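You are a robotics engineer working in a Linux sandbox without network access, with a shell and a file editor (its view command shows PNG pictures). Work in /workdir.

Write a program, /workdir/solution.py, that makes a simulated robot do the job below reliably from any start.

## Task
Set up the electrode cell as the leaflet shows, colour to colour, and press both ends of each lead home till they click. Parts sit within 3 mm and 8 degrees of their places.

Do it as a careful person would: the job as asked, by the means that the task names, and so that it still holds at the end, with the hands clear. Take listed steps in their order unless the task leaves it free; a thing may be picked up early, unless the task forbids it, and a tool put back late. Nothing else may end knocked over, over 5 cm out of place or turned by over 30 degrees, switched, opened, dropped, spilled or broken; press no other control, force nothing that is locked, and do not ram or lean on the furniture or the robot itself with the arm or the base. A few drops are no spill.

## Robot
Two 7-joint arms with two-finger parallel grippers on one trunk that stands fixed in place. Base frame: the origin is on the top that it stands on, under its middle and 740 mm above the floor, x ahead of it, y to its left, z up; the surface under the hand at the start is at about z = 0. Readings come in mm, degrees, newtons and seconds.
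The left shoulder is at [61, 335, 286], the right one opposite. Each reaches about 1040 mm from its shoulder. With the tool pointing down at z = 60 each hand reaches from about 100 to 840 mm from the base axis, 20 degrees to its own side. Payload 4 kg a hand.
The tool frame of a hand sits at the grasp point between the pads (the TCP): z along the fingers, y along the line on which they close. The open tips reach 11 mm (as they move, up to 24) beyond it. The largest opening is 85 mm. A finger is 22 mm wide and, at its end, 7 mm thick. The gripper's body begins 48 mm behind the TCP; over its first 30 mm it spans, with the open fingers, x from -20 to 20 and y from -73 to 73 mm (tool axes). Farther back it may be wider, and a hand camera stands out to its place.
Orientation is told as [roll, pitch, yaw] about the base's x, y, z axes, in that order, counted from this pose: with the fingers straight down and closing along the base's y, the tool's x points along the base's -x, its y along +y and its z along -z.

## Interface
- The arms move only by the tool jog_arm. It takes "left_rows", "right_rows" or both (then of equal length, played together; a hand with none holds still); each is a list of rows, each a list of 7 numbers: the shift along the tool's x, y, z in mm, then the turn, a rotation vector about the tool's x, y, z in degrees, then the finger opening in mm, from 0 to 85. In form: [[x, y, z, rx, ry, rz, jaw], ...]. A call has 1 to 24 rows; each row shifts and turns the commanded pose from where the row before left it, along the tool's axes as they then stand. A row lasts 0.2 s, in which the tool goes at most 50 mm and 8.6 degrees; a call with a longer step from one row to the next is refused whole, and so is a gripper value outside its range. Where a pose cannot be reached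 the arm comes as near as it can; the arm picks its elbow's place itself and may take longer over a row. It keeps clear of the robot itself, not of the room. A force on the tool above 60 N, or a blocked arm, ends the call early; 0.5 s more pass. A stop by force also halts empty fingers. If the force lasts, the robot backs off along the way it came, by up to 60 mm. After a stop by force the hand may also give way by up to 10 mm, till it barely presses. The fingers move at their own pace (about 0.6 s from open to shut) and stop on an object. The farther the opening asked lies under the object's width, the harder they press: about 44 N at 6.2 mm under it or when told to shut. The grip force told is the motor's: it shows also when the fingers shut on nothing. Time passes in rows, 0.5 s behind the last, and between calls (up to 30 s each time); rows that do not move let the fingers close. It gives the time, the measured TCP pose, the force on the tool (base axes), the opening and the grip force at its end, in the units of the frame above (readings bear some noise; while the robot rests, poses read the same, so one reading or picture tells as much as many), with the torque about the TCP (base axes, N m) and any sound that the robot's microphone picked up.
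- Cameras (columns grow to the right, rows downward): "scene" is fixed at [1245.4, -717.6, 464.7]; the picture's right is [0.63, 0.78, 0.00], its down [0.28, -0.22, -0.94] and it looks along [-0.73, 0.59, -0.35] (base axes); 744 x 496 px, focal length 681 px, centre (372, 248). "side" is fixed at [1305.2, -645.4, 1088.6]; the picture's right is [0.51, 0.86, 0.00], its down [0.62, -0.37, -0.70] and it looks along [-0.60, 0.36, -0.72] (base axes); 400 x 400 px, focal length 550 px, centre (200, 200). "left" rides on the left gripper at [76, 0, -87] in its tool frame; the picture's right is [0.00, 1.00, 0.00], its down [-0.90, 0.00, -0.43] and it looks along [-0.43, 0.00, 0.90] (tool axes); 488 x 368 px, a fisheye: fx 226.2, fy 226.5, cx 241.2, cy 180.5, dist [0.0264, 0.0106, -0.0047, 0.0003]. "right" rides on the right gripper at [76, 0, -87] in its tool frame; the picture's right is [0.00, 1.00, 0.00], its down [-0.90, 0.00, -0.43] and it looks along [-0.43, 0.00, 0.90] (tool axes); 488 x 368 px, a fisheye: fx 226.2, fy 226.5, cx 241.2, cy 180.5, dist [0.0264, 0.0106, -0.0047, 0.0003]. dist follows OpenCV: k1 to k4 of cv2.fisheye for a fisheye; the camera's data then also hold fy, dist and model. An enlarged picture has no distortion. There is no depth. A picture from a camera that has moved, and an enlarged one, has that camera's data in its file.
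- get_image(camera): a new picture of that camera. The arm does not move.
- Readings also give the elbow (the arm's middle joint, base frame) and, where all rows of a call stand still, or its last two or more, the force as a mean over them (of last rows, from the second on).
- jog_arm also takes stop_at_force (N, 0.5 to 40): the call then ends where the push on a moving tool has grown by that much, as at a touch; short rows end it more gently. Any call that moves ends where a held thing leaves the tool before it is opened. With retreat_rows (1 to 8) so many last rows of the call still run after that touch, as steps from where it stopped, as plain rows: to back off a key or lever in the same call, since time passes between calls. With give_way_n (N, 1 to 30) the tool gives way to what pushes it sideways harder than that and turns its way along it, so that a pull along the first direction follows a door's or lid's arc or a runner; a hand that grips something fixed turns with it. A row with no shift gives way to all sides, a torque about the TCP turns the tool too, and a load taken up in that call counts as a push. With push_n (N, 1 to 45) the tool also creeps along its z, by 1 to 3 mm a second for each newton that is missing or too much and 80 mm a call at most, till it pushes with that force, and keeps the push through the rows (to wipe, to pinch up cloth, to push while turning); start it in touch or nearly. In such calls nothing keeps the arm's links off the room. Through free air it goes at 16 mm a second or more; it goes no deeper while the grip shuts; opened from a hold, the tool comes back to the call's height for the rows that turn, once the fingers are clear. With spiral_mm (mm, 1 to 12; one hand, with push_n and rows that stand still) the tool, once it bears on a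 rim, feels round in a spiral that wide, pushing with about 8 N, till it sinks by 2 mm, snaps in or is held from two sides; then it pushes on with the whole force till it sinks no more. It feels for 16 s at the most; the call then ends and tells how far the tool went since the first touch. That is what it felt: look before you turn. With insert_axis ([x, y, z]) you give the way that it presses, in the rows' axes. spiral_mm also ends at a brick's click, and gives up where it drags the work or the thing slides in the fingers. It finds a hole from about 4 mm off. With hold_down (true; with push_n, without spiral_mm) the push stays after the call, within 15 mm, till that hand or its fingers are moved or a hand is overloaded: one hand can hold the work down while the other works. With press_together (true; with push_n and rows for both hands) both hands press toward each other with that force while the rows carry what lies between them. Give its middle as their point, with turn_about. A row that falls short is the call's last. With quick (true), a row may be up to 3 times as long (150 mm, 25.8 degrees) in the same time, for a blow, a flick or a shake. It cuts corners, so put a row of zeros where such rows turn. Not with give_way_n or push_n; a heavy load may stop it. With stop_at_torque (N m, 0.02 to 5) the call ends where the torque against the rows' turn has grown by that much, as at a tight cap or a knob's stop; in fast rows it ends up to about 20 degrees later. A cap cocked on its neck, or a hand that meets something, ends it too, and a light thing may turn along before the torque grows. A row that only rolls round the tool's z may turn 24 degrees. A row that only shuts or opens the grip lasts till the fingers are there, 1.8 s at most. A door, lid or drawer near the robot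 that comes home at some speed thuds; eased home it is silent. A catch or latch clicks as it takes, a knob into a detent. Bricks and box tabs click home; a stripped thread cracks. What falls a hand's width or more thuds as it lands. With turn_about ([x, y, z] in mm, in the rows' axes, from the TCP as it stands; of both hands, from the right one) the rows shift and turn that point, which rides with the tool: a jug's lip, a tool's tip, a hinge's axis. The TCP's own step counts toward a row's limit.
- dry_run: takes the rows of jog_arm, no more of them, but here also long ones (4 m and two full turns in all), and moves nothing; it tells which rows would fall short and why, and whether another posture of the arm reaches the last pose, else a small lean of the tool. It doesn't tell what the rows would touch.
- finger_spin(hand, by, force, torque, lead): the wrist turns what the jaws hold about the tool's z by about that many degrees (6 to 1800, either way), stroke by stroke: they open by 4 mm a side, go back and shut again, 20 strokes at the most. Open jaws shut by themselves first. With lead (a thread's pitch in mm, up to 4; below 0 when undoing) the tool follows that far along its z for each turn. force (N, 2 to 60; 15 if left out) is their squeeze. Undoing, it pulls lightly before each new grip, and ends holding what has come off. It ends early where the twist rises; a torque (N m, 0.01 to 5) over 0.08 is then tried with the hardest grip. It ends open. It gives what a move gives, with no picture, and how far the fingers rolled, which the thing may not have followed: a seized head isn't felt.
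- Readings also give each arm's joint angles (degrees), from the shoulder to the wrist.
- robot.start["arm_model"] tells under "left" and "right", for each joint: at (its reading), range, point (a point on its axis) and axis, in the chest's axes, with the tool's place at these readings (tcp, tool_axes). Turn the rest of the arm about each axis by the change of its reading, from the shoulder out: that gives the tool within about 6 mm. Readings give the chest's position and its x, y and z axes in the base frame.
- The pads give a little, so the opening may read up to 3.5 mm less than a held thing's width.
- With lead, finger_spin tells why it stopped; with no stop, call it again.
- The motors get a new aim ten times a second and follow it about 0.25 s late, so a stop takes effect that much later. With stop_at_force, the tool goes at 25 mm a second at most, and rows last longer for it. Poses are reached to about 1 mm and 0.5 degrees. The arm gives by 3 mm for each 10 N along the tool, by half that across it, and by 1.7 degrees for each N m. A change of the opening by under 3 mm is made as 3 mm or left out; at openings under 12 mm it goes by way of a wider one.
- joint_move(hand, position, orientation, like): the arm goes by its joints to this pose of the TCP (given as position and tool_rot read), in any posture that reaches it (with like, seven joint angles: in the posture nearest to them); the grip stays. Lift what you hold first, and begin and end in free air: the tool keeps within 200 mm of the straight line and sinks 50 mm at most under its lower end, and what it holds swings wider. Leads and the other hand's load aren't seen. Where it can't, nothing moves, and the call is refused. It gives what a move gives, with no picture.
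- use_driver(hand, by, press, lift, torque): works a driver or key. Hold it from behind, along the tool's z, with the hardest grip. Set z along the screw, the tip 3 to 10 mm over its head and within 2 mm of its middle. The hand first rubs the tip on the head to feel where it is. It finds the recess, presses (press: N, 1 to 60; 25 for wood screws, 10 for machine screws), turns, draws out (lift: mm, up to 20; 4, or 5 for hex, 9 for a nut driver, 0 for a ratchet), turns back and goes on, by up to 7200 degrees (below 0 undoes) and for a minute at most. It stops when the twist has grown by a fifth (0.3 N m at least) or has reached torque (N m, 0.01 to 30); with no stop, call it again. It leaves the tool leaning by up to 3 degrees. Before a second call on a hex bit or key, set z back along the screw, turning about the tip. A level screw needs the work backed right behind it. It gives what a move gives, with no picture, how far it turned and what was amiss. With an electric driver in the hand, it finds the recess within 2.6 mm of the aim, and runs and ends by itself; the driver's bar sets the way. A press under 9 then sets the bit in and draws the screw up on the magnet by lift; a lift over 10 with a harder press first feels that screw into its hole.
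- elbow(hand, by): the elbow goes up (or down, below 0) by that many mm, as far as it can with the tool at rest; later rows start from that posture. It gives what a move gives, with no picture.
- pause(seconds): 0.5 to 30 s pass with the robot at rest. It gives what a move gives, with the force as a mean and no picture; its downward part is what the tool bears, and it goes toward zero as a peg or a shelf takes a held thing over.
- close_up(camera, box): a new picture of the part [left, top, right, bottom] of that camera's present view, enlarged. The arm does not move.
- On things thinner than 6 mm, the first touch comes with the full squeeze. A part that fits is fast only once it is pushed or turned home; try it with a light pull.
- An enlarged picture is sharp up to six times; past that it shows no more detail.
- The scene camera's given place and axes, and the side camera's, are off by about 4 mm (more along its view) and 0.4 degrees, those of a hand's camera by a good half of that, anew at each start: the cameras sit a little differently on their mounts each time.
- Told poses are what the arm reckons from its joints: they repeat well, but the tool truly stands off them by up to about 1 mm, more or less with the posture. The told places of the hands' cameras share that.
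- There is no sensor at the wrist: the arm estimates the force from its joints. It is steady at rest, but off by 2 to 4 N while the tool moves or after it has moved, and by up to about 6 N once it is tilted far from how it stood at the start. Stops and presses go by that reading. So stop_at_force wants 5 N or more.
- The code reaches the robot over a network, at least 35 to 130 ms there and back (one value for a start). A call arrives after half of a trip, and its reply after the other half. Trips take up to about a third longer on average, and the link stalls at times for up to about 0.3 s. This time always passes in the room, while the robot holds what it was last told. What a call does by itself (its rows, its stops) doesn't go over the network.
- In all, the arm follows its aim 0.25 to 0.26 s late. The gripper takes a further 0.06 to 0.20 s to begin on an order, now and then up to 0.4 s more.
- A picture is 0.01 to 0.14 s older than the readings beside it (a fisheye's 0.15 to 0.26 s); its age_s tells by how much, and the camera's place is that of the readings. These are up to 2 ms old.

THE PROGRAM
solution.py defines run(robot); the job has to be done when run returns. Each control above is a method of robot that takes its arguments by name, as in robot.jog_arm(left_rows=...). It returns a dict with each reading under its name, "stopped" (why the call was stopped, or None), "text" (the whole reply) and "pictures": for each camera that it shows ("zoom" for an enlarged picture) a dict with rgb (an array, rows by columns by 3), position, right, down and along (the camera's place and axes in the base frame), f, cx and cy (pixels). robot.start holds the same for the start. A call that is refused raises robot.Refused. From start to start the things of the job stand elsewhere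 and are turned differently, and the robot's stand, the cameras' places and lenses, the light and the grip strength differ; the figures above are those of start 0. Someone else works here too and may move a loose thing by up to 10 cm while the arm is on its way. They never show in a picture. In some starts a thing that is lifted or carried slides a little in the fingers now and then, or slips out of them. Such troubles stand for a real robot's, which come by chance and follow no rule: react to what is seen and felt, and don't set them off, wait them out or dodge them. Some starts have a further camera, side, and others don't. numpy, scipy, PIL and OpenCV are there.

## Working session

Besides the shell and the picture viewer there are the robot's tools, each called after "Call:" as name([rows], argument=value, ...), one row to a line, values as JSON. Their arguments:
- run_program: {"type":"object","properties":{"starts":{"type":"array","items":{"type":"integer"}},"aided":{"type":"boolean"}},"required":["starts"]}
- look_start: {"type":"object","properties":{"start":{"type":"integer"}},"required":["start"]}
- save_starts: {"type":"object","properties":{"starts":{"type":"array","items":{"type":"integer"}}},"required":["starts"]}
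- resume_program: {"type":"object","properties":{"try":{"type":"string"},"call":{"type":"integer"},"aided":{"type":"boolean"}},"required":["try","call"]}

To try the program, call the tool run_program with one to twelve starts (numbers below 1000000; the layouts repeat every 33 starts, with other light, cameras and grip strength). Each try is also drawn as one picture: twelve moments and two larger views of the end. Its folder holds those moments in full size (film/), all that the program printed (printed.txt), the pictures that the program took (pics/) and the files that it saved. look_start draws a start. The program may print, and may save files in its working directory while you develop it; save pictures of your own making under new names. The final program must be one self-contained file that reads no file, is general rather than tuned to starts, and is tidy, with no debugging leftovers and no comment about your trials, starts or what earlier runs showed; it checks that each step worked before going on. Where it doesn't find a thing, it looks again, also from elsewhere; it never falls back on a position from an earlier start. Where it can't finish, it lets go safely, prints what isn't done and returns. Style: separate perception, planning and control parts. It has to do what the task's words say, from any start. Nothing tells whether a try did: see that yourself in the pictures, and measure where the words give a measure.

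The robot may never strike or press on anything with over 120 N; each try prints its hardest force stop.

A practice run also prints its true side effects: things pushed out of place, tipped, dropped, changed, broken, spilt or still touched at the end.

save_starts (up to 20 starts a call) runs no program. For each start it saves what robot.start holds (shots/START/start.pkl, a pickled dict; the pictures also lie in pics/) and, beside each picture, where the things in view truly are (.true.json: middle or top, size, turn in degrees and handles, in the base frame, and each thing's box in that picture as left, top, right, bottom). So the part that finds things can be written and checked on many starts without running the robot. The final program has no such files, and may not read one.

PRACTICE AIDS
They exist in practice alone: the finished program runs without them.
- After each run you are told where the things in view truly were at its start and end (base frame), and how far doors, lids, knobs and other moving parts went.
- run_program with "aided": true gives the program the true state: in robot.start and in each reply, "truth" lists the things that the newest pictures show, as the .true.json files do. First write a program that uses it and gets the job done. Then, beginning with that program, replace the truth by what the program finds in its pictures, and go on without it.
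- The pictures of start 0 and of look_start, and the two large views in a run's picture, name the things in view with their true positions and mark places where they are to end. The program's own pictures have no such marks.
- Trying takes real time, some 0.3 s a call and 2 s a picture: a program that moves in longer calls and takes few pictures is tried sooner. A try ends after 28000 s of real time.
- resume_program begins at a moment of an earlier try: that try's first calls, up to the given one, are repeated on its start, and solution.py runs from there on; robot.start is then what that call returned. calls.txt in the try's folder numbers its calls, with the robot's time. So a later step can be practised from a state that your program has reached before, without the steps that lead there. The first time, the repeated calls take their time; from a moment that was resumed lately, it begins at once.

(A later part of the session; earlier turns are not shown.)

```bash
cd /workdir; cat src/c_things.py
```

```text
# ---- The things of the job. Each has a frame whose z points up as it stands, or back as it goes in ----

LEADS = ("blue", "red", "green")
HOLES = {"yellow": (-13.4, 13.4), "blue": (13.4, 13.4), "red": (13.4, -13.4), "green": (-13.4, -13.4)}
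SOCKETS = {"green": 28.0, "red": 70.0, "blue": 112.0}
RACK = {"red": -60.0, "yellow": -20.0, "green": 20.0, "blue": 60.0}
RING = np.array([-75.0, 0, 35])         # the middle of the ring's floor on the potentiostat
TABLE = ((-60.0, 1100.0), (-420.0, 420.0))

# Where each part belongs, in the order of the leaflet: on which thing, and how in that thing's frame.
SEATS = {
    "glass": ("potentiostat", pose(RING)),
    "magnet": ("glass", pose([0, 0, 4])),
    "lid": ("potentiostat", pose(RING + 52 * Z)),
    **{f"{colour} electrode": ("lid", pose([x, y, 36])) for colour, (x, y) in HOLES.items()},
    **{f"{colour} connector": (f"{colour} electrode", pose([0, 0, 24.5])) for colour in LEADS},
    **{f"{colour} plug": ("potentiostat", pose([SOCKETS[colour], -74.3, 48], turn(X, 90))) for colour in LEADS},
}


class Rest(NamedTuple):
    """One way in which a thing may rest, and the round mark by which it is spotted then."""
    attitude: np.ndarray                # its pose, with the mark straight above the origin
    height: float                       # of the mark
    look: str
    radius: float
    inner: float = 0.0                  # of a mark that is a ring
    turns: int = 1                      # how many headings to try
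    reach: float = 6.0
    spread: tuple = (4, 4, 1, 0.3, 0.3, 15)


class Kind(NamedTuple):
    model: list
    solids: list                        # its body first
    rests: list
    size: float                         # radius of a ball that holds it
    enough: float = 0.42                # the share of its outline that shows it beyond doubt


def lying(colour, radius):
    return Rest(pose(radius * Z, turn(Y, 90)), radius, colour, 8, turns=8, spread=(5, 5, 2, 8, 8, 25))


def electrode(colour):
    radius, look, top = (2.6, "light", 26) if colour == "yellow" else (1.7, "yellow", 24)
    return Kind([(rod(-14 * Z, 14 * Z, 5.9), colour), (rod(14 * Z, top * Z, radius), look)],
                [post(-14 * Z, 14 * Z, 6), post(-58 * Z, -14 * Z, 3), post(14 * Z, top * Z, radius)],
                [Rest(pose(68 * Z), 72, colour, 7, spread=(4, 4, 1.5, 1, 1, 0.01)), lying(colour, 6)], 30)


def connector(colour):
    return Kind([(rod(-10.5 * Z, 10.5 * Z, 7.5), colour)],
                [post(-10.5 * Z, 10.5 * Z, 7.5), post([7, 0, 6], [17, 0, 6], 2.7)],
                [lying(colour, 7.5), Rest(pose(10.5 * Z), 12, colour, 8, spread=(4, 4, 2, 5, 5, 0.01))], 20)


def plug(colour):
    return Kind([(rod(-14 * Z, 14 * Z, 6), colour), (rod(14 * Z, 23 * Z, 3.6, 2.3), colour),
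                 (rod(-27.5 * Z, -14 * Z, 1.7), "light")],
                [post(-14 * Z, 14 * Z, 6), post(-28 * Z, -14 * Z, 1.8), post(14 * Z, 24 * Z, 3)], [lying(colour, 6)], 30)


KINDS = {
    "potentiostat": Kind(
        [(rod(RING, RING + 11 * Z, 34.3), "dark"), (disc(RING + 11 * Z, 28.5), "pale"),
         (block([-139.4, 30], [-59.7, 59.7], [35]), "light"), (block([0, 139.4], [-59.7, 59.7], [83.5]), "light")],
        [box([-140, 140], [-60, 60], [0, 35]), box([0, 140], [-60.5, 60], [0, 84]), post(RING, RING + 11 * Z, 34.5),
         post([-75, 45, 35], [-75, 45, 111], 4)],
        [Rest(pose([75, 0, 0]), 46, "dark", 34.3, 28.5, 24, 20, (6, 6, 0.3, 0.05, 0.05, 10))], 160),
    "leaflet": Kind(
        [(np.array([[x, y, z] for x in (-210, 210) for y, z in ((-96, 2), (56, 263))], float), "light")],
        [(pose([0, -20, 132], turn(X, -30.2)), np.array([214, 8, 156]), False), box([-214, 214], [-50, 100], [0, 70]),
         box([-214, 214], [10, 100], [0, 180])],
        [Rest(pose([0, 20, 0]), 132, "light", 90, 0, 18, 70, (60, 60, 2, 0.3, 0.3, 15))], 260),
    "holder": Kind(
        [(block([-82, 82], [-20.5, 20.5], [54]), "light"), *((rod([x, 0, 54], [x, 0, 82], 5.9), c) for c, x in RACK.items())],
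        [box([-83, 83], [-22, 22], [0, 55]), box([-89, 89], [-36, 36], [0, 10])],
        [Rest(pose(-x * X), 72, c, 7, 0, 30, 10, (5, 5, 1, 0.1, 0.1, 8)) for c, x in RACK.items()], 100),
    "glass": Kind(
        [(disc(60 * Z, 28), "pale"), (disc(60 * Z, 25), "dim")], [post(0 * Z, 60 * Z, 28)],
        [Rest(pose(), 60, "pale", 28.3, 24.7, reach=4, spread=(4, 4, 1, 0.3, 0.3, 0.01))], 45),
    "magnet": Kind(
        [(rod(0 * Z, 11 * Z, 9.5), "light")], [post(0 * Z, 11 * Z, 9.5)],
        [Rest(pose(), 8, "light", 10, spread=(4, 4, 1, 0.3, 0.3, 0.01))], 15, 0.55),
    "lid": Kind(
        [(rod(8 * Z, 22 * Z, 30), "light"), *((block([4.7 * s, 9.4 * s], [28, 52.7], [14, 22]), "light") for s in (-1, 1)),
         *((disc([x, y, 22], 9), colour) for colour, (x, y) in HOLES.items())],
        [post(0 * Z, 22 * Z, 30), box([-10, 10], [25, 53], [13, 22])],
        [Rest(pose(), 20, "light", 30, turns=12, reach=8)], 55),
    **{f"{colour} electrode": electrode(colour) for colour in HOLES},
    **{f"{colour} connector": connector(colour) for colour in LEADS},
    **{f"{colour} plug": plug(colour) for colour in LEADS},
}
FRONT = [*((disc([x, -60.5, 48], 11.2, Y), colour) for colour, x in SOCKETS.items()), KINDS["potentiostat"].model[-1]]


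def find_tail(body, colour, views):
    """Turn a connector's body so that its tail is where the views show one. Also tells how much
    better that is than a tail at the other end."""
    flip, roll = grid([0, 180], np.arange(0, 360, 6))
    poses = body @ spin(X, flip) @ spin(Z, roll)
    along, around = grid(np.arange(8.0, 15), np.arange(0, 360, 45))
    tail = carry(poses, 6 * Z + along[:, None] * X + heading(around)[:, [2, 0, 1]] * (3.3 - along[:, None] / 10))
    score = 0
    for view in views:
        free = np.ones(view.size[::-1], np.uint8)
        cv2.fillConvexPoly(free, cv2.convexHull(np.int32(view.project(carry(body, rod(-11 * Z, 11 * Z, 8))))), 0)
        x, y = np.moveaxis(np.clip(view.project(tail), 0, view.size - 1).astype(int), -1, 0)
        score = score + (free[y, x] * (2 * view.sample(LOOKS[colour][0], tail) - 1)).mean(1) / len(views)
    best = score.argmax()
    return poses[best], score[best] - max(score[flip != flip[best]].max(), 0)


class Scene:
    """Where the things are believed to be."""

    def __init__(self, open_side):
        self.poses, self.seated = {}, set()
        self.fixed = [post([60, y, 0], [60, y, 335], 52) for y in (-330, 330)]          # the robot's own columns
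        self.fixed += [post(0 * Z, 150 * Z, 75), post(0 * Z, 1000 * Z, 30), box([-430, -230], [-999, 999], [0, 1500]),
                       box([-999, 2000], sorted([-420 * open_side, -620 * open_side]), [0, 1500])]      # and the walls

    def solids(self, names):
        return [solid for name in names if name in self.poses for solid in placed(self.poses[name], KINDS[name].solids)]

    def seat(self, name):
        host, seat = SEATS[name]
        return self.poses[host] @ seat

    def search(self, name, views, area=TABLE, rests=None, most=4):
        """Where in the views a thing may be, as (pose, share of its outline seen), best first."""
        kind, found = KINDS[name], []
        others = [other for other in self.poses if other != name]
        screens = Obstacles(self.fixed + self.solids(other for other in others if other in self.seated
                                                     or other == "leaflet" or "electrode" in other and name != "holder"))
        supports = Obstacles(self.solids(other for other in others if other in ("potentiostat", "holder")))
        for rest in rests or kind.rests:
            marks = [(*spot, view) for view in views for spot in spots(view, rest.look, rest.height, rest.radius, rest.inner, area)]
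            tried = 0
            for _, place, view in sorted(marks, key=lambda mark: -mark[0]):
                ray = np.linspace(place, view.eye, 200)
                if tried == most or screens.distance(ray[6:], 5).min() < 2:
                    continue
                inside = np.flatnonzero(supports.distance(ray - rest.height * Z + Z, 5) < 0) if rest.height < 30 else []
                if len(inside) and supports.distance(ray, 5).min() < 0:         # it lies on top of something
                    place = ray[inside[-1]]
                guesses = pose(place - rest.height * Z, turn(Z, np.arange(rest.turns) * 360 / rest.turns)) @ rest.attitude
                found.append(best_fit(kind.model, [view], guesses, rest.spread, rest.reach))
                tried += 1
        found.sort(key=lambda one: -one[1])
        return [(T, share) for i, (T, share) in enumerate(found)
                if all(norm(origin(T) - origin(better)) > 12 for better, _ in found[:i])]
```

```bash
cd /workdir; cat src/d_motion.py src/e_plan.py
```

```text
# ======================================================================================
# Planning
# ======================================================================================

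class Arm:
    """Kinematics of one arm."""

    UPPER, FORE, WRIST = 421.0, 314.0, 310.0
    SWIVELS = np.array([0.0, -22, 22, -45, 45, -70, 70])

    def __init__(self, model, chest):
        self.limits = np.radians(model["range"])
        self.limits[3, 0] = np.radians(12)                # never quite stretched
        self.axes = unit(model["axis"]) @ chest[:3, :3].T
        self.points = carry(chest, model["point"])
        self.tool = chest @ pose(model["tcp"], np.array(model["tool_axes"]).T)
        self.tool, self.points, self.axes = self.forward(-np.radians(model["at"]))
        self.shoulder = np.r_[self.points[0, :2], self.points[1, 2]]
        self.base = frame(Z, np.cross(self.axes[1], Z))
        self.signs = np.sign([a @ self.base[:, 2 - i % 2] for i, a in enumerate(self.axes)])

    def forward(self, q):
        """Tool pose, and a point and the direction of each joint's axis."""
        turns = turn(self.axes, np.degrees(q))
        joints = pose(self.points - (turns @ self.points[..., None])[..., 0], turns)
        T, points, axes = np.eye(4), [], []
        for i in range(7):
            T = T @ joints[..., i, :, :]
            points.append(carry(T, self.points[i]))
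            axes.append(T[..., :3, :3] @ self.axes[i])
        return T @ self.tool, np.stack(points, -2), np.stack(axes, -2)

    def solve(self, T, q, rounds=4):
        """The joint angles nearest to q that reach T, and by how much they miss it."""
        for _ in range(rounds):
            now, points, axes = self.forward(q)
            error = np.r_[(origin(T) - origin(now)) / 300, np.radians(rotvec(T[:3, :3] @ now[:3, :3].T))]
            J = np.c_[np.cross(axes, origin(now) - points) / 300, axes].T
            step = J.T @ np.linalg.solve(J @ J.T + 3e-4 * np.eye(6), error)
            q = q + step * min(1.0, 0.3 / max(abs(step).max(), 1e-9))
        return q, 300 * norm(error)

    def slack(self, q):
        """Degrees from each joint to its nearer end."""
        return np.degrees(np.minimum(q - self.limits[:, 0], self.limits[:, 1] - q))

    def follow(self, q, path, slack=3.0):
        """The joint angles along a path of poses, or None if the arm can't follow it."""
        slack = np.minimum(slack, self.slack(q) - 0.5)
        track = []
        for T in path:
            q, miss = self.solve(T, q, 3)
            if miss > 3 or (self.slack(q) < slack).any():
                return None
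            track.append(q)
        return np.array(track)

    def postures(self, T):
        """Joint angles for each swivel of the elbow and either bend of the wrist; the elbows."""
        reach = (origin(T) - self.WRIST * axis(T, 2) - self.shoulder)[..., None, :] @ self.base
        length = norm(reach)[..., None]
        u = reach / length
        along = np.minimum((length ** 2 + self.UPPER ** 2 - self.FORE ** 2) / (2 * length), self.UPPER - 1e-3)
        up = unit(Z - u * u[..., 2:])
        swivel = np.radians(self.SWIVELS)[:, None]
        out = up * np.cos(swivel) + np.cross(u, up) * np.sin(swivel)
        elbow = u * along + out * np.sqrt(self.UPPER ** 2 - along ** 2)
        upper, fore = unit(elbow), unit(reach - elbow)
        hinge = unit(np.cross(out, u)) * self.signs[3]
        a1 = np.degrees(np.arctan2(upper[..., 1], upper[..., 0]))
        a2, a4 = angle(upper, Z), angle(upper, fore) * self.signs[3]
        R = turn(Z, a1) @ turn(Y, a2)
        hinge = (hinge[..., None, :] @ R)[..., 0, :]
        a3 = np.degrees(np.arctan2(-hinge[..., 0], hinge[..., 1]))
        R = R @ turn(Z, a3) @ turn(Y, a4)
        back = abs(a3) > 110                              # the same place with the shoulder leaning back
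        a1, a2, a3 = a1 + 180 * back, np.where(back, -a2, a2), a3 + 180 * back
        W = R.swapaxes(-1, -2) @ self.base.T @ T[..., None, :3, :3] @ self.tool[:3, :3].T @ self.base
        a5 = np.degrees(np.arctan2(W[..., 1, 2], W[..., 0, 2]))
        a6 = np.degrees(np.arccos(np.clip(W[..., 2, 2], -1, 1)))
        a7 = np.degrees(np.arctan2(W[..., 2, 1], -W[..., 2, 0]))
        q = np.concatenate([np.stack([a1, a2, a3, a4, a5, a6, a7], -1),
                            np.stack([a1, a2, a3, a4, a5 + 180, -a6, a7 + 180], -1)], -2)
        return np.radians((q * self.signs + 180) % 360 - 180), elbow @ self.base.T + self.shoulder

    def links(self, elbow, wrist):
        """Spheres round the upper arm and the forearm."""
        s = np.linspace(0, 1, 6)[:-1, None]
        elbow, wrist = elbow[..., None, :], wrist[..., None, :]
        parts = np.broadcast_arrays(elbow + 0.7 * s * (self.shoulder - elbow), elbow + (s + 0.1) * (wrist - elbow))
        return np.concatenate(parts, -2), 65.0

    def spheres(self, q):
        T, points, _ = self.forward(q)
        return self.links(points[..., 3, :], origin(T) - self.WRIST * axis(T, 2))

    def best_postures(self, stations, world):
        """For rows of poses, each to be passed in one posture: its joint angles and its cost."""
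        q, elbow = self.postures(stations)
        slack = self.slack(q).min(1)
        wrist = origin(stations) - self.WRIST * axis(stations, 2)
        room = np.tile(world.clearance(*self.links(elbow, wrist[..., None, :])).min(1), 2)
        cost = (np.exp(-np.maximum(slack, 0) / 12).sum(-1) * 3 + np.tile(abs(self.SWIVELS), 2) / 45
                + (abs(q[:, 0, :, 4]) / 2.5) ** 4 + np.exp(-np.maximum(room, 0) / 25))
        cost[(slack.min(-1) < 6) | (room < 0) | (np.ptp(q, axis=1).max(-1) > 1.2)] = np.inf
        best, rows = cost.argmin(1), np.arange(len(q))
        return q[rows, 0, best], cost[rows, best]


def hand_spheres(opening, load=None):
    """Spheres that cover gripper, camera, wrist and what is held: centres (tool frame), radii."""
    face, tip = opening / 2, tip_reach(opening)
    knuckle, corner = (face + 7.5, tip - 44.5), (face + 25.5, tip - 51)
    crank = np.array([55.2, -63.5]) + opening / 85 * np.array([6.9, -23.8])
    rows = []
    for start, end, count, xs, radius in [
            ((face + 3.5, tip - 3.5), (face + 3.5, tip - 34), 6, (-7.5, 0, 7.5), 3.5),
            ((face + 9.5, tip - 10.5), (face + 9.5, tip - 38), 5, (-3, 3), 4.2),
            (knuckle, corner, 3, (-7, 7), 9), (corner, crank, 4, (-6, 6), 11),
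            (crank, (30.6, -83.5), 2, (0,), 17), (knuckle, (13.2, -77.5), 3, (-12, 12), 10)]:
        for y, z in np.linspace(start, end, count):
            rows += [(x, side * y, z, radius) for x in xs for side in (-1, 1)]
    rows += [(0, y, -82, 25) for y in (-20, 20)] + [(0, 0, z, 49) for z in (-122, -150)]
    rows += [(0, 0, z, 58) for z in (-190, -230, -270, -310)]
    rows += [(-41, y, z, 20) for y in (-7, 7) for z in (-99, -113)] + [(79, 0, -102, 27), (52, 0, -115, 22)]
    rows = np.array(rows) if load is None else np.r_[rows, load]
    return rows[:, :3], rows[:, 3]


def swing(A, B, s, long_way):
    """Rotations between those of two poses: the tool's z swings over while it rolls evenly."""
    hinge, degrees = unit(np.cross(axis(A, 2), axis(B, 2))), angle(axis(A, 2), axis(B, 2))
    rest = (turn(hinge, degrees) @ A[:3, :3]).T @ B[:3, :3]
    roll = np.degrees(np.arctan2(rest[1, 0], rest[0, 0]))
    roll -= 360 * np.sign(roll) * long_way
    return turn(hinge, s * degrees) @ A[:3, :3] @ turn(Z, s * roll), degrees + abs(roll)


def raised(T, height):
    return shifted(T, Z * max(0.0, height - T[2, 3]))


def plan_route(arm, world, spheres, start, q, stations, posture):
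    """Ways to the first of the stations, from where the arm can go on through the others.

    Each way is a list of legs: (poses, None) for rows, (pose, joint angles) for a joint move.
    """
    goal = stations[0]
    onward = np.concatenate([[goal]] + [straight(a, b) for a, b in zip(stations, stations[1:])])
    need = np.minimum(12.0, world.room(np.array([start, goal]), spheres) - 1)
    lowest = min(start[2, 3], goal[2, 3])
    heights = [lowest] + [h for h in (110, 160, 200, 240, 290, 350, 420, 480) if h > lowest + 15]

    def clear(tools, track=None):
        from_ends = norm(origin(tools)[:, None] - origin(np.array([start, goal])))
        wanted = np.minimum(12.0, (need + 0.15 * from_ends).min(1))
        return ((world.room(tools, spheres) >= wanted).all()
                and (track is None or world.clearance(*arm.spheres(track)).min() > -8))

    def vertical(A, B):
        return straight(A, B, 20) if gap(A, B)[0] > 1e-6 else np.zeros((0, 4, 4))

    for long_way in (False, True):
        tries = 0
        for height in heights:
            A, B = raised(start, height), raised(goal, height)
            count = int(np.ceil(max(1, gap(A, B)[0] / 21, swing(A, B, 1.0, long_way)[1] / 4)))
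            s = np.arange(1, count + 1) / count
            across = pose(origin(A) + s[:, None] * (origin(B) - origin(A)), swing(A, B, s, long_way)[0])
            legs = [vertical(start, A), across, vertical(B, goal)]
            if tries < 2 and clear(np.concatenate(legs)):
                tries += 1
                rows = np.concatenate([leg[::-2][::-1] for leg in legs])
                track = arm.follow(q, np.concatenate([rows, onward]))
                if track is not None and world.clearance(*arm.spheres(track)).min() > -8:
                    yield [(rows, None)]
                    break
    for height in heights:
        A, B = raised(start, height), raised(goal, height)
        up, down = vertical(start, A), vertical(B, goal)
        rise, sink = arm.follow(q, [start, *up]), arm.follow(arm.solve(goal, posture)[0], [goal, *vertical(goal, B)])
        if rise is None or sink is None:
            continue
        track = np.linspace(rise[-1], sink[-1], 49)
        tools = arm.forward(track)[0]
        if clear(np.concatenate([up, tools[1:-1], down]), track):
            chord = np.linspace(origin(A), origin(B), 49)
            wide = norm(origin(tools) - chord).max() > 140 or tools[:, 2, 3].min() < min(A[2, 3], B[2, 3]) - 35
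            hops = [(tools[i], track[i]) for i in (16, 32) if wide] + [(B, sink[-1])]
            yield [(up, None), *hops, (down, None)]


def plan_view(arm, world, q, target, distance, steepness=(90, 75, 60), avoid=(), toward=None, spare=18.0):
    """Hand poses and postures to see a target from, best first, and not along the ways to avoid."""
    bearing, elevation, roll = grid(np.arange(0, 360, 30), steepness, np.arange(0, 360, 30))
    way = heading(bearing, elevation)
    cost = abs(elevation - steepness[0]) / 25
    keep = world.in_sight(target + way * distance, target, spare) & ((elevation < 90) | (bearing == 0))
    for other in avoid:
        keep &= angle(way, other) > 28
    if toward is not None:
        keep &= angle(way, toward) < 65
        cost += angle(way, toward) / 20
    way, roll, cost = way[keep], roll[keep], cost[keep]
    R = frame(-way, X) @ turn(Z, roll) @ turn(Y, 17.0 if distance < 300 else 3.0)
    tools = pose(target + way * distance - R @ origin(CAMERA), R)
    room = world.room(tools, hand_spheres(85))
    tools, cost = tools[room > 14], cost[room > 14]
    if not len(tools):
        return []
    postures, strain = arm.best_postures(tools[:, None], world)
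    cost += strain + abs(postures - q).max(-1) * 1.2
    return [(tools[i], postures[i]) for i in np.argsort(cost)[:4] if np.isfinite(cost[i])]


class Handling(NamedTuple):
    """How a kind of part is gripped, by its round body, and put in."""
    width: float
    body: tuple                         # the stretch of its axis that the pads may hold
    bite: float                         # how much of that they should
    steepest: float                     # how far the fingers may lean from that axis
    gape: float                         # the opening to come with, the one to hold with and the one to let go with
    hold: float
    leave: float
    entry: float                        # how far it goes into its seat
    push: float                         # the force that takes it home


HOVER = 60.0                            # the hand takes a last look from so far before a grasp
HANDLING = {
    "glass": Handling(56, (25, 60), 22, 30, 72, 52, 66, 11, 8),
    "magnet": Handling(19, (0, 11), 5, 45, 29, 15.5, 20, 50, 0),
    "lid": Handling(60, (8, 22), 12, 30, 76, 55, 70, 10, 8),
    "electrode": Handling(12, (-14, 14), 17, 105, 22, 6, 18, 44, 8),
    "connector": Handling(15, (-10.5, 10.5), 13, 105, 22, 5, 21, 10, 25),
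    "plug": Handling(12, (-7, 14), 19, 105, 20, 3, 18, 14, 26),
}


def sort_of(name):
    return name.split()[-1]


def load_spheres(name, held):
    """Spheres round a part that lies so in the tool frame."""
    rows = []
    for T, half, _ in placed(held, KINDS[name].solids):
        radius = min(half)
        spans = [np.linspace(radius - h, h - radius, int(np.ceil((h - radius) / radius * 1.5)) + 1) for h in half]
        rows += [(*centre, radius) for centre in carry(T, block(*spans))]
    return np.array(rows)


def grasps(name, T):
    """Tool poses on a part, in its own frame, and how poor a hold each gives."""
    how, upright = HANDLING[sort_of(name)], abs(T[2, 2]) > 0.7
    low, high = how.body
    if upright:
        rolls, stations = np.arange(0, 180, 15), high - np.array([0.5, 0.75]) * how.bite
    else:                                                 # close level with the table
        rolls, stations = np.degrees(np.arctan2(T[2, 1], T[2, 0])) + np.array([0, -10, 10]), np.arange(low - 6, high + 7, 2)
    roll, tilt, station, flip = grid(rolls, np.arange(-105, 106, 15), stations, [0, 180])
    keep = abs(tilt) <= how.steepest
    roll, tilt, station, flip = roll[keep], tilt[keep], station[keep], flip[keep]
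    G = pose(station[:, None] * Z, turn(Z, roll) @ turn(Y, tilt) @ DOWN @ turn(Z, flip))
    tools, tip = T @ G, tip_reach(how.width)
    down = -tools[:, 2, 2]
    corner = 11 * abs(tools[:, 2, 0]) + (how.gape / 2 + 7) * abs(tools[:, 2, 1])
    floor = T[2, 3] - (how.width / 2 if not upright else 100 if sort_of(name) == "electrode" else 0)
    depth = np.minimum(np.interp(abs(tilt), [0, 90], [how.bite / 2, 7]),
                       (tools[:, 2, 3] - corner - floor - 2) / np.maximum(down, 0.05))
    G = G @ pose((depth - tip)[:, None] * Z)
    line = carry(invert(G), np.arange(low + 0.25, high, 0.5)[:, None] * Z)
    held = 0.5 * ((abs(line[..., 0]) < 10.5) & (line[..., 2] < tip - 1.5) & (line[..., 2] > tip - 30)).sum(1)
    cost = 4 * (1 - np.minimum(held / (how.bite - 1.5), 1)) + (1 - down) + 5 * abs(tools[:, 2, 1])
    keep = (held >= 0.45 * how.bite) & (down > 0.45)
    return G[keep], cost[keep]


def squeeze(room):
    """The cost of having so little room."""
    return np.where(room > 0.3, 4 * np.exp(-np.maximum(room, 0) / 2.5), np.inf)


def backed(tools, distance):
    return tools @ pose(-distance * Z)


def plan_picks(arm, world, name, T):
    """Grasps that the arm can make, best first: tool poses in the part's frame, postures, costs."""
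    how = HANDLING[sort_of(name)]
    G, cost = grasps(name, T)
    own = Obstacles(KINDS[name].solids[1:], -np.inf)
    cost += squeeze(np.minimum(*(own.room(G, hand_spheres(w)) for w in (how.gape, how.width))) + 0.5) / 2
    G, cost = G[np.isfinite(cost)], cost[np.isfinite(cost)]
    if not len(G):
        return G, G, cost
    postures, strain = arm.best_postures(np.stack([backed(T @ G, HOVER), T @ G, shifted(T @ G, 50 * Z)], 1), world)
    cost += strain
    live = np.isfinite(cost)
    cost[live] += squeeze(np.min([world.room(backed(T @ G[live], d), hand_spheres(how.gape)) for d in (0, 20, HOVER)], 0))
    order = np.argsort(cost)[:np.isfinite(cost).sum()]
    if sort_of(name) != "lid":                            # grasps that differ only in their roll go in alike
        alike = np.round(np.c_[G[order, 2, 0] * 10, G[order, 2, 2] * 10, G[order, 2, 3] / 2])
        order = order[np.sort(np.unique(alike, axis=0, return_index=True)[1])]
    return G[order], postures[order], cost[order]


def plan_places(arm, world, name, G, goals, entry):
    """Postures and costs to put a part, gripped so, into each of the goals."""
    how = HANDLING[sort_of(name)]
    tools = goals @ G
    before = shifted(tools, entry)
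    postures, cost = arm.best_postures(np.stack([before, tools, backed(tools, 40)], 1), world)
    live = np.isfinite(cost)
    if live.any():
        closed, open_ = hand_spheres(how.width), hand_spheres(how.leave)
        cost[live] += squeeze(np.min([world.room(before[live], closed), world.room(tools[live], closed),
                                      *(world.room(backed(tools[live], d), open_) for d in (0, 15, 40))], 0))
    return postures, cost


def seat_options(scene, name):
    """The poses that a part may take in its seat, and their costs."""
    sort, seat = sort_of(name), scene.seat(name)
    goals = seat @ spin(Z, np.arange(0, 360, 360 if sort == "lid" else 10))
    cost = np.zeros(len(goals))
    if sort == "connector":                               # its cable should run clear of the pins, toward its plug
        others = [carry(scene.seat(other), 20 * Z) for other in SEATS if "electrode" in other and other != SEATS[name][0]]
        cable = carry(goals, 6 * Z + np.arange(10, 50, 4)[:, None] * X)
        cost += 2.5 * np.exp(-(norm((cable[:, :, None] - others)[..., :2]).min((1, 2)) / 13) ** 2)
        plug_at = origin(scene.seat(name.replace("connector", "plug")) @ pose(150 * Z))
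        cost += (angle(axis(goals, 0), (plug_at - origin(seat)) * [1, 1, 0]) / 130) ** 2
    return goals, cost


class Plan(NamedTuple):
    cost: float
    grasp: np.ndarray                   # the tool in the part's frame
    pick_posture: np.ndarray
    goal: np.ndarray


def plan_move(arm, pick_world, place_world, name, T, goals, goal_costs, entry, steepest=180):
    """The best way to take a part from where it is to one of the goals; it costs infinity if there is none."""
    best = Plan(np.inf, None, None, None)
    for G, posture, pick_cost in zip(*plan_picks(arm, pick_world, name, T)):
        if pick_cost + 0.5 < best.cost and angle(axis(G, 2), -Z) <= steepest:
            postures, cost = plan_places(arm, place_world, name, G, goals, entry)
            cost += pick_cost + goal_costs + 0.5 * abs(postures - posture).max(1)
            if cost.min() < best.cost:
                best = Plan(cost.min(), G, posture, goals[cost.argmin()])
    return best
```

```bash
cd /workdir; cat src/f_hand.py; cat dev/dbg.py dev/s1.py dev/l.py dev/lib.py dev/ed.py dev/mk.sh
```

```text
# ======================================================================================
# Control
# ======================================================================================

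class Link:
    """The robot, with its newest reply and readings."""

    def __init__(self, robot):
        self.robot, self.reply, self.readings = robot, robot.start, dict(robot.start)

    def call(self, control, **arguments):
        try:
            self.reply = getattr(self.robot, control)(**arguments)
        except self.robot.Refused as refusal:
            raise Trouble(f"{control} was refused: {refusal}") from None
        self.readings.update(self.reply)
        return self.reply


class Hand:
    """One arm with its gripper and camera."""

    def __init__(self, link, name):
        start = link.robot.start
        self.link, self.name = link, name
        self.arm = Arm(start["arm_model"][name], pose(start["chest position"], np.array(start["chest axes"]).T))
        self.lens = start["pictures"][name]
        self.correction = np.eye(4)     # from the camera's told place to its true one
        self.aim = self.pose            # the commanded pose
        self.jaw = min(self.opening, 85.0)
        self.load = None                # spheres round what is held

    def reading(self, what):
        return self.link.readings[f"{self.name}_{what}"]

    @property
    def pose(self):
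        R = Rotation.from_euler("xyz", self.reading("tool_rot"), degrees=True).as_matrix()
        return pose(self.reading("position"), R @ DOWN)

    @property
    def joints(self):
        return np.radians(self.reading("joint angles"))

    @property
    def opening(self):
        return self.reading("opening")

    def spheres(self):
        return hand_spheres(self.opening, self.load)

    def solids(self):
        """This arm as an obstacle for the other."""
        tool, points, _ = self.arm.forward(self.joints)
        chain = [points[1], points[3], points[5], origin(tool)]
        return [(pose((a + b) / 2, frame(b - a, [0.3, 0.9, 0.1])), np.array([r, r, norm(b - a) / 2 + 40]), True)
                for a, b, r in zip(chain, chain[1:], (60, 60, 95))]

    def jog(self, rows, **options):
        rows = [[float(v) for v in row] + [float(self.jaw)] for row in rows]
        return self.link.call("jog_arm", **{f"{self.name}_rows": rows}, **options)

    def follow(self, path, **options):
        """Go through these poses; tells whether the arm got to the last one."""
        for first in range(0, len(path), 24):
            poses = np.array([self.aim, *path[first:first + 24]])
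            steps = invert(poses[:-1]) @ poses[1:]
            reply = self.jog(np.c_[origin(steps), rotvec(steps[:, :3, :3])], **options)
            if reply["stopped"] or "out of reach" in reply["text"]:
                self.aim = self.pose
                return False
            self.aim = poses[-1]
        return True

    def go(self, goal, step=45.0, **options):
        return self.follow(straight(self.aim, goal, step), **options)

    def rest(self, seconds=0.5):
        self.link.call("pause", seconds=seconds)

    def grip(self, jaw):
        self.jaw = float(np.clip(jaw, 0, 85))
        self.jog([np.zeros(6)])

    def joint_move(self, goal, posture):
        angles = Rotation.from_matrix(goal[:3, :3] @ DOWN).as_euler("xyz", degrees=True)
        reply = self.link.call("joint_move", hand=self.name, position=origin(goal).tolist(),
                               orientation=angles.tolist(), like=np.degrees(posture).tolist())
        arrived = not reply["stopped"] and max(gap(self.pose, goal)) < 6
        self.aim = goal if arrived else self.pose
        return arrived

    def travel(self, world, stations, posture):
        """Go clear of everything to the first of the stations."""
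        for _ in range(3):
            start, spheres = self.aim, self.spheres()
            for legs in plan_route(self.arm, world, spheres, start, self.joints, stations, posture):
                try:
                    if all(self.follow(T) if like is None else self.joint_move(T, like) for T, like in legs):
                        return
                except Trouble:
                    pass
                if self.link.reply["stopped"]:
                    raise Trouble("the arm was stopped on its way")
                if gap(start, self.aim)[0] > 0:
                    break
            else:
                break
        raise Trouble(f"the {self.name} hand finds no way")

    def view(self, picture):
        return View(picture, self.correction, self.pose, self.opening)

    def wide_picture(self):
        return self.view(self.link.call("get_image", camera=self.name)["pictures"][self.name])

    def picture(self, target, radius):
        """An enlarged picture of a ball round the target."""
        lens, v = self.lens, carry(invert(self.pose @ CAMERA), target)
        middle = project(v, np.array([lens["f"], lens["fy"]]), np.array([lens["cx"], lens["cy"]]), lens["dist"])
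        half, size = lens["f"] * np.arctan(radius / norm(v)), np.array(lens["rgb"].shape[1::-1])
        middle = np.clip(middle, min(half, 60), size - min(half, 60))
        box = np.r_[np.maximum(middle - half, 0), np.minimum(middle + half, size)]
        reply = self.link.call("close_up", camera=self.name, box=[int(round(b)) for b in box])
        return self.view(reply["pictures"]["zoom"])


# ---- dev harness ----
import pickle, builtins, time, os
def log(*a):
    with open('log.txt','a') as f: builtins.print(*a,file=f)
TAG=['']; COUNT=[0]; TRUTH={}
_call=Link.call
def call(self,control,**kw):
    try: r=_call(self,control,**kw)
    except Trouble as e:
        log('  REFUSED',e); raise
    COUNT[0]+=1
    for t in r.get('truth',[]) or []: TRUTH[t['name']]=t
    extra=[x[:150] for x in r['text'].split('\n') if x and not x.startswith(('left_','right_','chest','clock','right joints','left joints'))] if control not in('get_image','close_up') else []
    h=kw.get('hand') or ('left' if 'left_rows' in kw else 'right')
    if control in('jog_arm','joint_move'):
        opts={k:(np.round(v,2).tolist() if k=='insert_axis' else v) for k,v in kw.items() if k not in('left_rows','right_rows','hand','position','orientation','like')}
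        log(f"  #{COUNT[0]} t{r['clock']} {control[:5]} {h[0]}{len(kw.get(h+'_rows',[]))}",r[h+'_position'],np.round(r[h+'_tool_rot']).astype(int).tolist(),'q',np.round(r[h+'_joint angles']).astype(int).tolist(),'F',r[h+'_force'],'o',r[h+'_opening'],opts or '',extra or '')
    return r
Link.call=call
def dump(self,picture,v):
    n=f"v{COUNT[0]:04d}_{TAG[0]}"
    os.makedirs('v',exist_ok=True)
    pic={k:x for k,x in picture.items() if k!='rgb'}; pic['png']=cv2.imencode('.png',picture['rgb'][...,::-1],[cv2.IMWRITE_PNG_COMPRESSION,1])[1]
    pickle.dump(dict(pic=pic,hand=self.name,tool=v.tool,opening=v.opening,correction=self.correction,truth=dict(TRUTH),clock=self.link.readings['clock']),open('v/'+n+'.pkl','wb'))
    v.name=n
_view=Hand.view
def view(self,picture):
    v=_view(self,picture); dump(self,picture,v); return v
Hand.view=view

def run(robot):
    link=Link(robot); hands={n:Hand(link,n) for n in('left','right')}
    for t in robot.start.get('truth',[]): TRUTH[t['name']]=t
    fixed=[(pose([60,s*330,165]),np.array([52,52,170.]),True) for s in(-1,1)]+[(pose([0,0,75]),np.array([75,75,75.]),True),(pose([0,0,500]),np.array([30,30,500.]),True)]
    side=np.sign(robot.start['pictures']['scene']['position'][1])
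    fixed+=[(pose([500,-side*520,500]),np.array([1500,100,1000.]),False),(pose([-330,0,500]),np.array([100,1000,1000.]),False)]
    slab=[(pose([650,0,0]),np.array([500,600,270.]),False)]
    R,L=(hands['right'],hands['left']) if side<0 else (hands['left'],hands['right'])
    for h in (L,R): h.go(raised(h.aim,380))
    W=Obstacles(fixed+slab+R.solids())
    c=pose([300,-side*270,500],DOWN@turn(Z,np.arange(0,360,30.))); c=c[W.room(c,hand_spheres(85))>20]; q,cost=L.arm.best_postures(c[:,None],W); i=np.argmin(cost+abs(q-L.joints).max(-1))
    L.travel(W,[c[i]],q[i])
    h,o=R,L
    for x in(180,520,860):
        t=np.array([x,side*140,0.])
        T,q=plan_view(h.arm,Obstacles(fixed+o.solids()),h.joints,t,520)[0]
        h.travel(Obstacles(fixed+slab+o.solids()),[T],q)
        h.rest(); TAG[0]='wide'; h.wide_picture(); TAG[0]='tile'; h.picture(t,280)
        if x==860:
            for s in(-1,1): TAG[0]='finger'; h.picture(carry(h.pose,[5,s*48,-8]),28)
            h.grip(26); h.rest(); TAG[0]='pads'; h.picture(carry(h.pose,[5,0,5]),30); h.grip(85)
    def tp(n): t=TRUTH[n]; return pose([*t['centre'][:2],0],turn(Z,t['yaw']))
    def world(skip=''):
        P,F,H=tp('potentiostat'),tp('leaflet'),tp('electrode holder')
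        S=[(P@pose([0,0,17.5]),np.array([140,60,17.5]),False),(P@pose([70,0,42.5]),np.array([70,60,42.5]),False),(P@pose([-75,45,55]),np.array([4,4,56.]),True),
           (F@pose([0,-32,132],turn(X,-26)),np.array([212,8,150.]),False),(F@pose([0,60,130]),np.array([212,36,135.]),False),(H@pose([0,0,27]),np.array([88,35,27.]),False),(H@pose([0,0,70]),np.array([66,6,24.]),False),
           (tp('glass cell')@pose([0,0,30]),np.array([28,28,30.]),True)]
        return Obstacles(fixed+S+L.solids())
    h=R; P=tp('potentiostat')
    jobs=[('ring',carry(P,[-75,10,47]),220,75,2,(90,75,60),None),('sockets',carry(P,[70,-61,48]),240,85,1,(40,55),carry(P,[0,-1,1])-origin(P))]
    for n,r,k in[('electrode holder',100,2),('glass cell',55,2),('cell lid',65,1),('stirring magnet',35,1)]+[(c+' '+e,45,2) for c in('red','green','blue') for e in('connector','plug')]:
        jobs.append((n,None,260 if r>90 else 200,r,k,(65,78,50) if k==2 else (90,75,60),None))
    for n,t,d,r,k,st,tw in jobs:
        av=[]
        for i in range(k):
            if n in TRUTH: t=np.array(TRUTH[n]['centre'])+(Z*45 if 'holder' in n else 0)
            if t is None: log('no truth',n); break
            W=world(); v=plan_view(h.arm,W,h.joints,t,d,st,av,tw,spare=55 if n in('electrode holder','glass cell') else 18)
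            try:
                if not v: raise Trouble('no view')
                h.travel(W,[v[0][0]],v[0][1])
            except Trouble as e: log(n,e); continue
            h.rest(); TAG[0]=n.replace(' ','-'); p=h.picture(t,r); av.append(p.eye-t)
    log('cpu',time.process_time())
exec(open('/workdir/dev/lib.py').read().split("if __name__")[0])
np.set_printoptions(precision=2,suppress=True,linewidth=200)
RUNS=[f'019_start{i}' for i in(0,2,3,7,9,11,12,14)]+[f'018_start{i}' for i in(1,10,17)]
import pickle,glob,sys,time,os
def src(*names):
    return ''.join(open(f).read() for f in sorted(glob.glob('/workdir/src/*.py')) if not names or os.path.basename(f)[0] in names)
open('/tmp/SRC.py','w').write(src()); exec(compile(src(),'/tmp/SRC.py','exec'))
from PIL import Image
CAST={}; CORR={}
def raw(f):
    d=pickle.load(open(f,'rb')); p=d['pic']; p['rgb']=np.ascontiguousarray(cv2.imdecode(p['png'],1)[...,::-1]); return d
def loadv(f,correction=None):
    d=raw(f); p=d['pic']; run=f.split('/')[-3]
    if 'cast' not in d:
        if run not in CAST: CAST[run]=colour_cast(raw(sorted(glob.glob(os.path.dirname(f)+'/*_tile.pkl'))[1])['pic']['rgb'])
        d['cast']=CAST[run]
    v=View(p,d['tool']@(CORR.get(run,d['correction']) if correction is None else correction)@invert(d['tool']),d['cast']); v.rgb=p['rgb']; v.tool=d['tool']; v.opening=d['opening']
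    v.truth=d['truth']; v.hand=d['hand']; v.name=os.path.basename(f)[:-4]; v.file=f; v.clock=d['clock']
    return v
def views(run,tag='',correction=None): return [loadv(f,correction) for f in sorted(glob.glob(f'/workdir/runs/{run}/v/v*_{tag}*.pkl'))]
def tile(ims,cols,scale=1,out='/tmp/v.png',names=None):
    ims=[(np.clip(i,0,1)*255).astype(np.uint8) if i.dtype!=np.uint8 else i for i in ims]
    ims=[np.dstack([i]*3) if i.ndim==2 else i for i in ims]
    ims=[cv2.resize(i,None,fx=scale,fy=scale,interpolation=cv2.INTER_AREA if scale<1 else cv2.INTER_CUBIC) if scale!=1 else i.copy() for i in ims]
    H=max(i.shape[0] for i in ims);W=max(i.shape[1] for i in ims); rows=(len(ims)+cols-1)//cols
    s=np.zeros((H*rows,W*cols,3),np.uint8)
    for k,i in enumerate(ims):
        if names: cv2.putText(i,str(names[k]),(2,12),0,.42,(255,255,0))
        s[k//cols*H:k//cols*H+i.shape[0],k%cols*W:k%cols*W+i.shape[1]]=i
    Image.fromarray(s).save(out)
def dots(im,v,P,col=(0,255,255),r=1):
    for u in v.project(np.asarray(P,float).reshape(-1,3)):
        if np.all(np.abs(u)<5000): cv2.circle(im,tuple((u*16).astype(int).tolist()),r*12,col,-1,cv2.LINE_AA,4)
    return im
def show(v,model,T,im=None,col=(0,255,255),count=160):
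    im=v.rgb.copy() if im is None else im
    return dots(im,v,carry(T,outline(model,carry(invert(T),v.eye),count)[0]),col)
if __name__=='__main__':
    V=[v for t in sys.argv[4:] or [''] for v in views(sys.argv[1],t)]
    tile([v.rgb for v in V],int(sys.argv[2]),float(sys.argv[3]),names=[v.name for v in V])
def sub(f,a,b,n=1):
    f='/workdir/'+f; s=open(f).read(); assert s.count(a)>=1,(f,a); assert n==0 or s.count(a)==n,(f,a,s.count(a)); open(f,'w').write(s.replace(a,b))
def between(f,a,b,new):
    f='/workdir/'+f; s=open(f).read(); i=s.index(a); j=s.index(b,i+1) if b else len(s); open(f,'w').write(s[:i]+new+s[j:])
#!/bin/bash
cd /workdir; cat "$@" > solution.py
```

View /workdir/start0/pics/000_side.png

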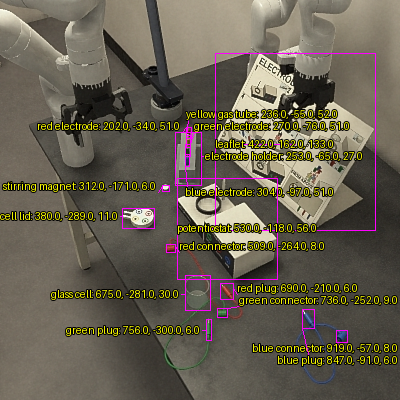

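```bash
cd /workdir; cat dev/t8.py; cat dev/t5.py; ls runs/009_start0 runs/019_start0 runs/019_start0/v shots shots/0 shots/0/pics; cat shots/0/pics/*scene*.true.json | head -c 2500
```

```text
exec(open('/workdir/dev/l.py').read())
import json
def things(i):
    d={}
    for f in glob.glob(f'/workdir/shots/{i}/**/*.true.json',recursive=True):
        j=json.load(open(f)); j=j if isinstance(j,list) else j.get('things',j)
        for t in j: d[t['name']]=t
    return d
def tp(t): return pose([*t['centre'][:2],0],turn(Z,t['yaw']))
def scene_of(i,rng):
    st=pickle.load(open(f'/workdir/shots/{i}/start.pkl','rb')); tr=things(i); side=np.sign(st['pictures']['scene']['position'][1])
    arm=Arm(st['arm_model']['right' if side<0 else 'left'],pose(st['chest position'],np.array(st['chest axes']).T))
    S=Scene(side)
    for n,m in{'potentiostat':'potentiostat','leaflet':'leaflet','holder':'electrode holder','glass':'glass cell','magnet':'stirring magnet','lid':'cell lid'}.items():
        if m in tr: S.poses[n]=tp(tr[m])@pose([0,-12*(n=='lid'),0])
    for c,x in RACK.items():
        if 'holder' in S.poses: S.poses[c+' electrode']=S.poses['holder']@pose([x,0,68])
    for c in LEADS:
        for e,r in(('connector',7.5),('plug',6)):
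            if f'{c} {e}' in tr:
                t=tr[f'{c} {e}']; f=rng.choice([-1,1])
                S.poses[f'{c} {e}']=tp(t)@pose([-3.5*(e=='connector'),0,r],turn(X,90*f))
    return S,arm
if __name__=='__main__':
  rng=np.random.default_rng(0)
  for i in range(20):
    S,arm=scene_of(i,rng); print(f'{i:2d}',origin(S.poses['potentiostat'])[:2].astype(int),end=' '); t=time.time()
    for n,(host,_) in SEATS.items():
        how=HANDLING[sort_of(n)]
        if n in S.poses:
            W=Obstacles(S.fixed+S.solids(o for o in S.poses if o!=n),-5); W2=Obstacles(S.fixed+S.solids(o for o in S.poses if o!=n and (o!=host or o=='potentiostat') and (o,n)!=('glass','lid')),-5)
            goals,gc=seat_options(S,n)
            if n=='magnet': goals=shifted(goals,12*Z)
            p=plan_move(arm,W,W2,n,S.poses[n],goals,gc,axis(goals[0],2)*(how.entry+12),1 if n=='magnet' else 180)
        else: p=0
        print(n.split()[0][0]*(' ' in n)+sort_of(n)[:2],'?' if p==0 else f'NO{origin(S.poses[n])[:2].astype(int)}' if p.cost==np.inf else f"{p.cost:.1f}/{np.degrees(np.arctan2(p.grasp[2,0],-p.grasp[2,2])):.0f}",end=' ')
        S.poses[n]=p.goal if p and p.cost<np.inf and n!='magnet' else S.seat(n)
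    print(f'{time.time()-t:.0f}s')
exec(open('/workdir/dev/l.py').read())
def tp(t): return pose([*t['centre'][:2],0],turn(Z,t['yaw']))
NAME={'holder':'electrode holder','glass':'glass cell','magnet':'stirring magnet','lid':'cell lid'}
ims=[]
for r in RUNS[:8]:
    V=views(r,'tile')[-3:]; tr=V[0].truth; F=views(r,'finger')
    c,s=calibrate(F,F[0].tool,85.2); CORR[r]=c
    V=views(r,'tile')[-3:]
    for v in V: tr.update(v.truth)
    S=Scene(-1 if V[1].truth['potentiostat']['centre'][1]<0 else 1); S.poses['leaflet']=tp(tr['leaflet'])
    print(r,round(s,2),end=' ')
    for n in['potentiostat','holder','lid','glass','magnet']+[f'{c} {e}' for c in LEADS for e in('plug','connector')]:
        t=time.time(); F=S.search(n,V,rests=[KINDS[n].rests[n=='holder']]); t=time.time()-t
        G=tp(tr[NAME.get(n,n)])@pose([0,-12*(n=='lid'),0])
        ok=[norm((origin(T)-origin(G))[:2])<8 for T,_ in F]
        print(f'|{n[:3]}',' '.join(f"{s*100:.0f}{'*' if o else ''}" for (T,s),o in zip(F[:3],ok)),end=' ')
        if ' ' not in n: S.poses[n]=F[0][0]
        if n=='holder':
            for c,x in RACK.items(): S.poses[c+' electrode']=F[0][0]@pose([x,0,68])
            v=views(r,'electrode-h')[1]; ims.append(show(v,KINDS[n].model,F[0][0]))
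    print()
tile(ims[:3],3,.9)
runs/009_start0:
blu_held.pkl
blu_held.png
blu_in.pkl
blu_in.png
blu_over.pkl
blu_over.png
blu_side.pkl
blu_side.png
calls.txt
drag-6.pkl
drag-6.png
drag6.pkl
drag6.png
end.pkl
end.png
film
film.png
gre_held.pkl
gre_held.png
gre_in.pkl
gre_in.png
gre_over.pkl
gre_over.png
gre_side.pkl
gre_side.png
lid1.pkl
lid1.png
lid2.pkl
lid2.png
lid_held.pkl
lid_held.png
log.txt
mag_in.pkl
mag_in.png
pics
printed.txt
red_held.pkl
red_held.png
red_in.pkl
red_in.png
red_over.pkl
red_over.png
red_side.pkl
red_side.png
solution.py
yel_held.pkl
yel_held.png
yel_in.pkl
yel_in.png
yel_over.pkl
yel_over.png
yel_side.pkl
yel_side.png

runs/019_start0:
calls.txt
film
film.png
log.txt
pics
printed.txt
solution.py
v

runs/019_start0/v:
v0006_wide.pkl
v0007_tile.pkl
v0010_wide.pkl
v0011_tile.pkl
v0014_wide.pkl
v0015_tile.pkl
v0016_finger.pkl
v0017_finger.pkl
v0020_pads.pkl
v0024_ring.pkl
v0027_ring.pkl
v0030_sockets.pkl
v0033_electrode-holder.pkl
v0036_electrode-holder.pkl
v0039_glass-cell.pkl
v0042_glass-cell.pkl
v0045_cell-lid.pkl
v0048_stirring-magnet.pkl
v0051_red-connector.pkl
v0054_red-connector.pkl
v0057_red-plug.pkl
v0060_red-plug.pkl
v0063_green-connector.pkl
v0066_green-connector.pkl
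v0069_green-plug.pkl
v0072_green-plug.pkl
v0075_blue-connector.pkl
v0078_blue-connector.pkl
v0081_blue-plug.pkl
v0084_blue-plug.pkl

shots:
0
1
10
11
12
13
14
15
16
17
18
19
2
3
4
5
6
7
8
9

shots/0:
pics
start.pkl

shots/0/pics:
000_left.json
000_left.png
000_left.true.json
000_right.json
000_right.png
000_right.true.json
000_scene.json
000_scene.png
000_scene.true.json
000_side.json
000_side.png
000_side.true.json
{"time_s": 0.0, "things": [{"name": "glass cell", "centre": [675.0, -281.0, 30.0], "size": [56.0, 56.0, 60.0], "yaw": 177.0, "tilt": 0, "foot_top_z": [0.0, 60.0], "box": [329, 338, 376, 404]}, {"name": "stirring magnet", "centre": [312.0, -171.0, 6.0], "size": [19.0, 19.0, 11.0], "yaw": -155.0, "tilt": 0, "foot_top_z": [0.0, 11.0], "box": [270, 270, 281, 280]}, {"name": "cell lid", "centre": [380.0, -289.0, 11.0], "size": [60.0, 84.0, 22.0], "yaw": 134.0, "tilt": 0, "foot_top_z": [0.0, 22.0], "box": [203, 290, 260, 317]}, {"name": "green electrode", "centre": [270.0, -76.0, 51.0], "size": [12.0, 12.0, 82.0], "yaw": -32.0, "tilt": 0, "foot_top_z": [10.0, 92.0], "box": [304, 210, 311, 231]}, {"name": "red electrode", "centre": [202.0, -34.0, 51.0], "size": [12.0, 12.0, 82.0], "yaw": -32.0, "tilt": 0, "foot_top_z": [10.0, 92.0], "box": [303, 197, 309, 217]}, {"name": "blue electrode", "centre": [304.0, -97.0, 51.0], "size": [12.0, 12.0, 82.0], "yaw": -32.0, "tilt": 0, "foot_top_z": [10.0, 92.0], "box": [305, 217, 312, 239]}, {"name": "yellow gas tube", "centre": [236.0, -55.0, 52.0], "size": [12.0, 12.0, 84.0], "yaw": -32.0, "tilt": 0, "foot_top_z": [10.0, 94.0], "box": [303, 202, 310, 215]}, {"name": "green connector", "centre": [736.0, -252.0, 9.0], "size": [22.0, 15.0, 21.0], "yaw": 146.0, "tilt": 84, "foot_top_z": [0.0, 17.0], "box": [394, 392, 414, 409]}, {"name":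 "green plug", "centre": [756.0, -300.0, 6.0], "size": [12.0, 12.0, 51.0], "yaw": -123.0, "tilt": 90, "foot_top_z": [0.0, 12.0], "box": [376, 410, 390, 439]}, {"name": "red connector", "centre": [509.0, -264.0, 8.0], "size": [22.0, 15.0, 21.0], "yaw": 164.0, "tilt": 90, "foot_top_z": [0.0, 16.0], "box": [284, 327, 301, 340]}, {"name": "red plug", "centre": [690.0, -210.0, 6.0], "size": [12.0, 12.0, 51.0], "yaw": -94.0, "tilt": 90, "foot_top_z": [0.0, 12.0], "box": [391, 365, 419, 384]}, {"name": "blue connector", "centre": [919.0, -57.0, 8.0], "size": [22.0, 15.0, 21.0], "yaw": -164.0, "tilt": 90, "foot_top_z": [0.0, 16.0], "box": [625, 403, 645, 423]}, {"name": "blue plug", "centre": [847.0, -91.0, 6.0], "size": [12.0, 12.0, 51.0], "yaw": 88.0, "tilt": 90, "foot_top_z": [0.0, 12.0], "box": [548, 385, 582, 408]}, {"name": "leaflet", "centre": [422.0, 162.0, 133.0], "size": [420.0, 193.0, 265.0], "yaw": 5.0, "tilt": 0, "foot_top_z": [0.0, 265.0], "box": [346, 95, 593, 303]}, {"name": "potentiostat", "centre": [530.0, -118.0, 56.0], "size": [280.0, 120.0, 111.0], "yaw": 0.0, "tilt": 0, "foot_top_z
```

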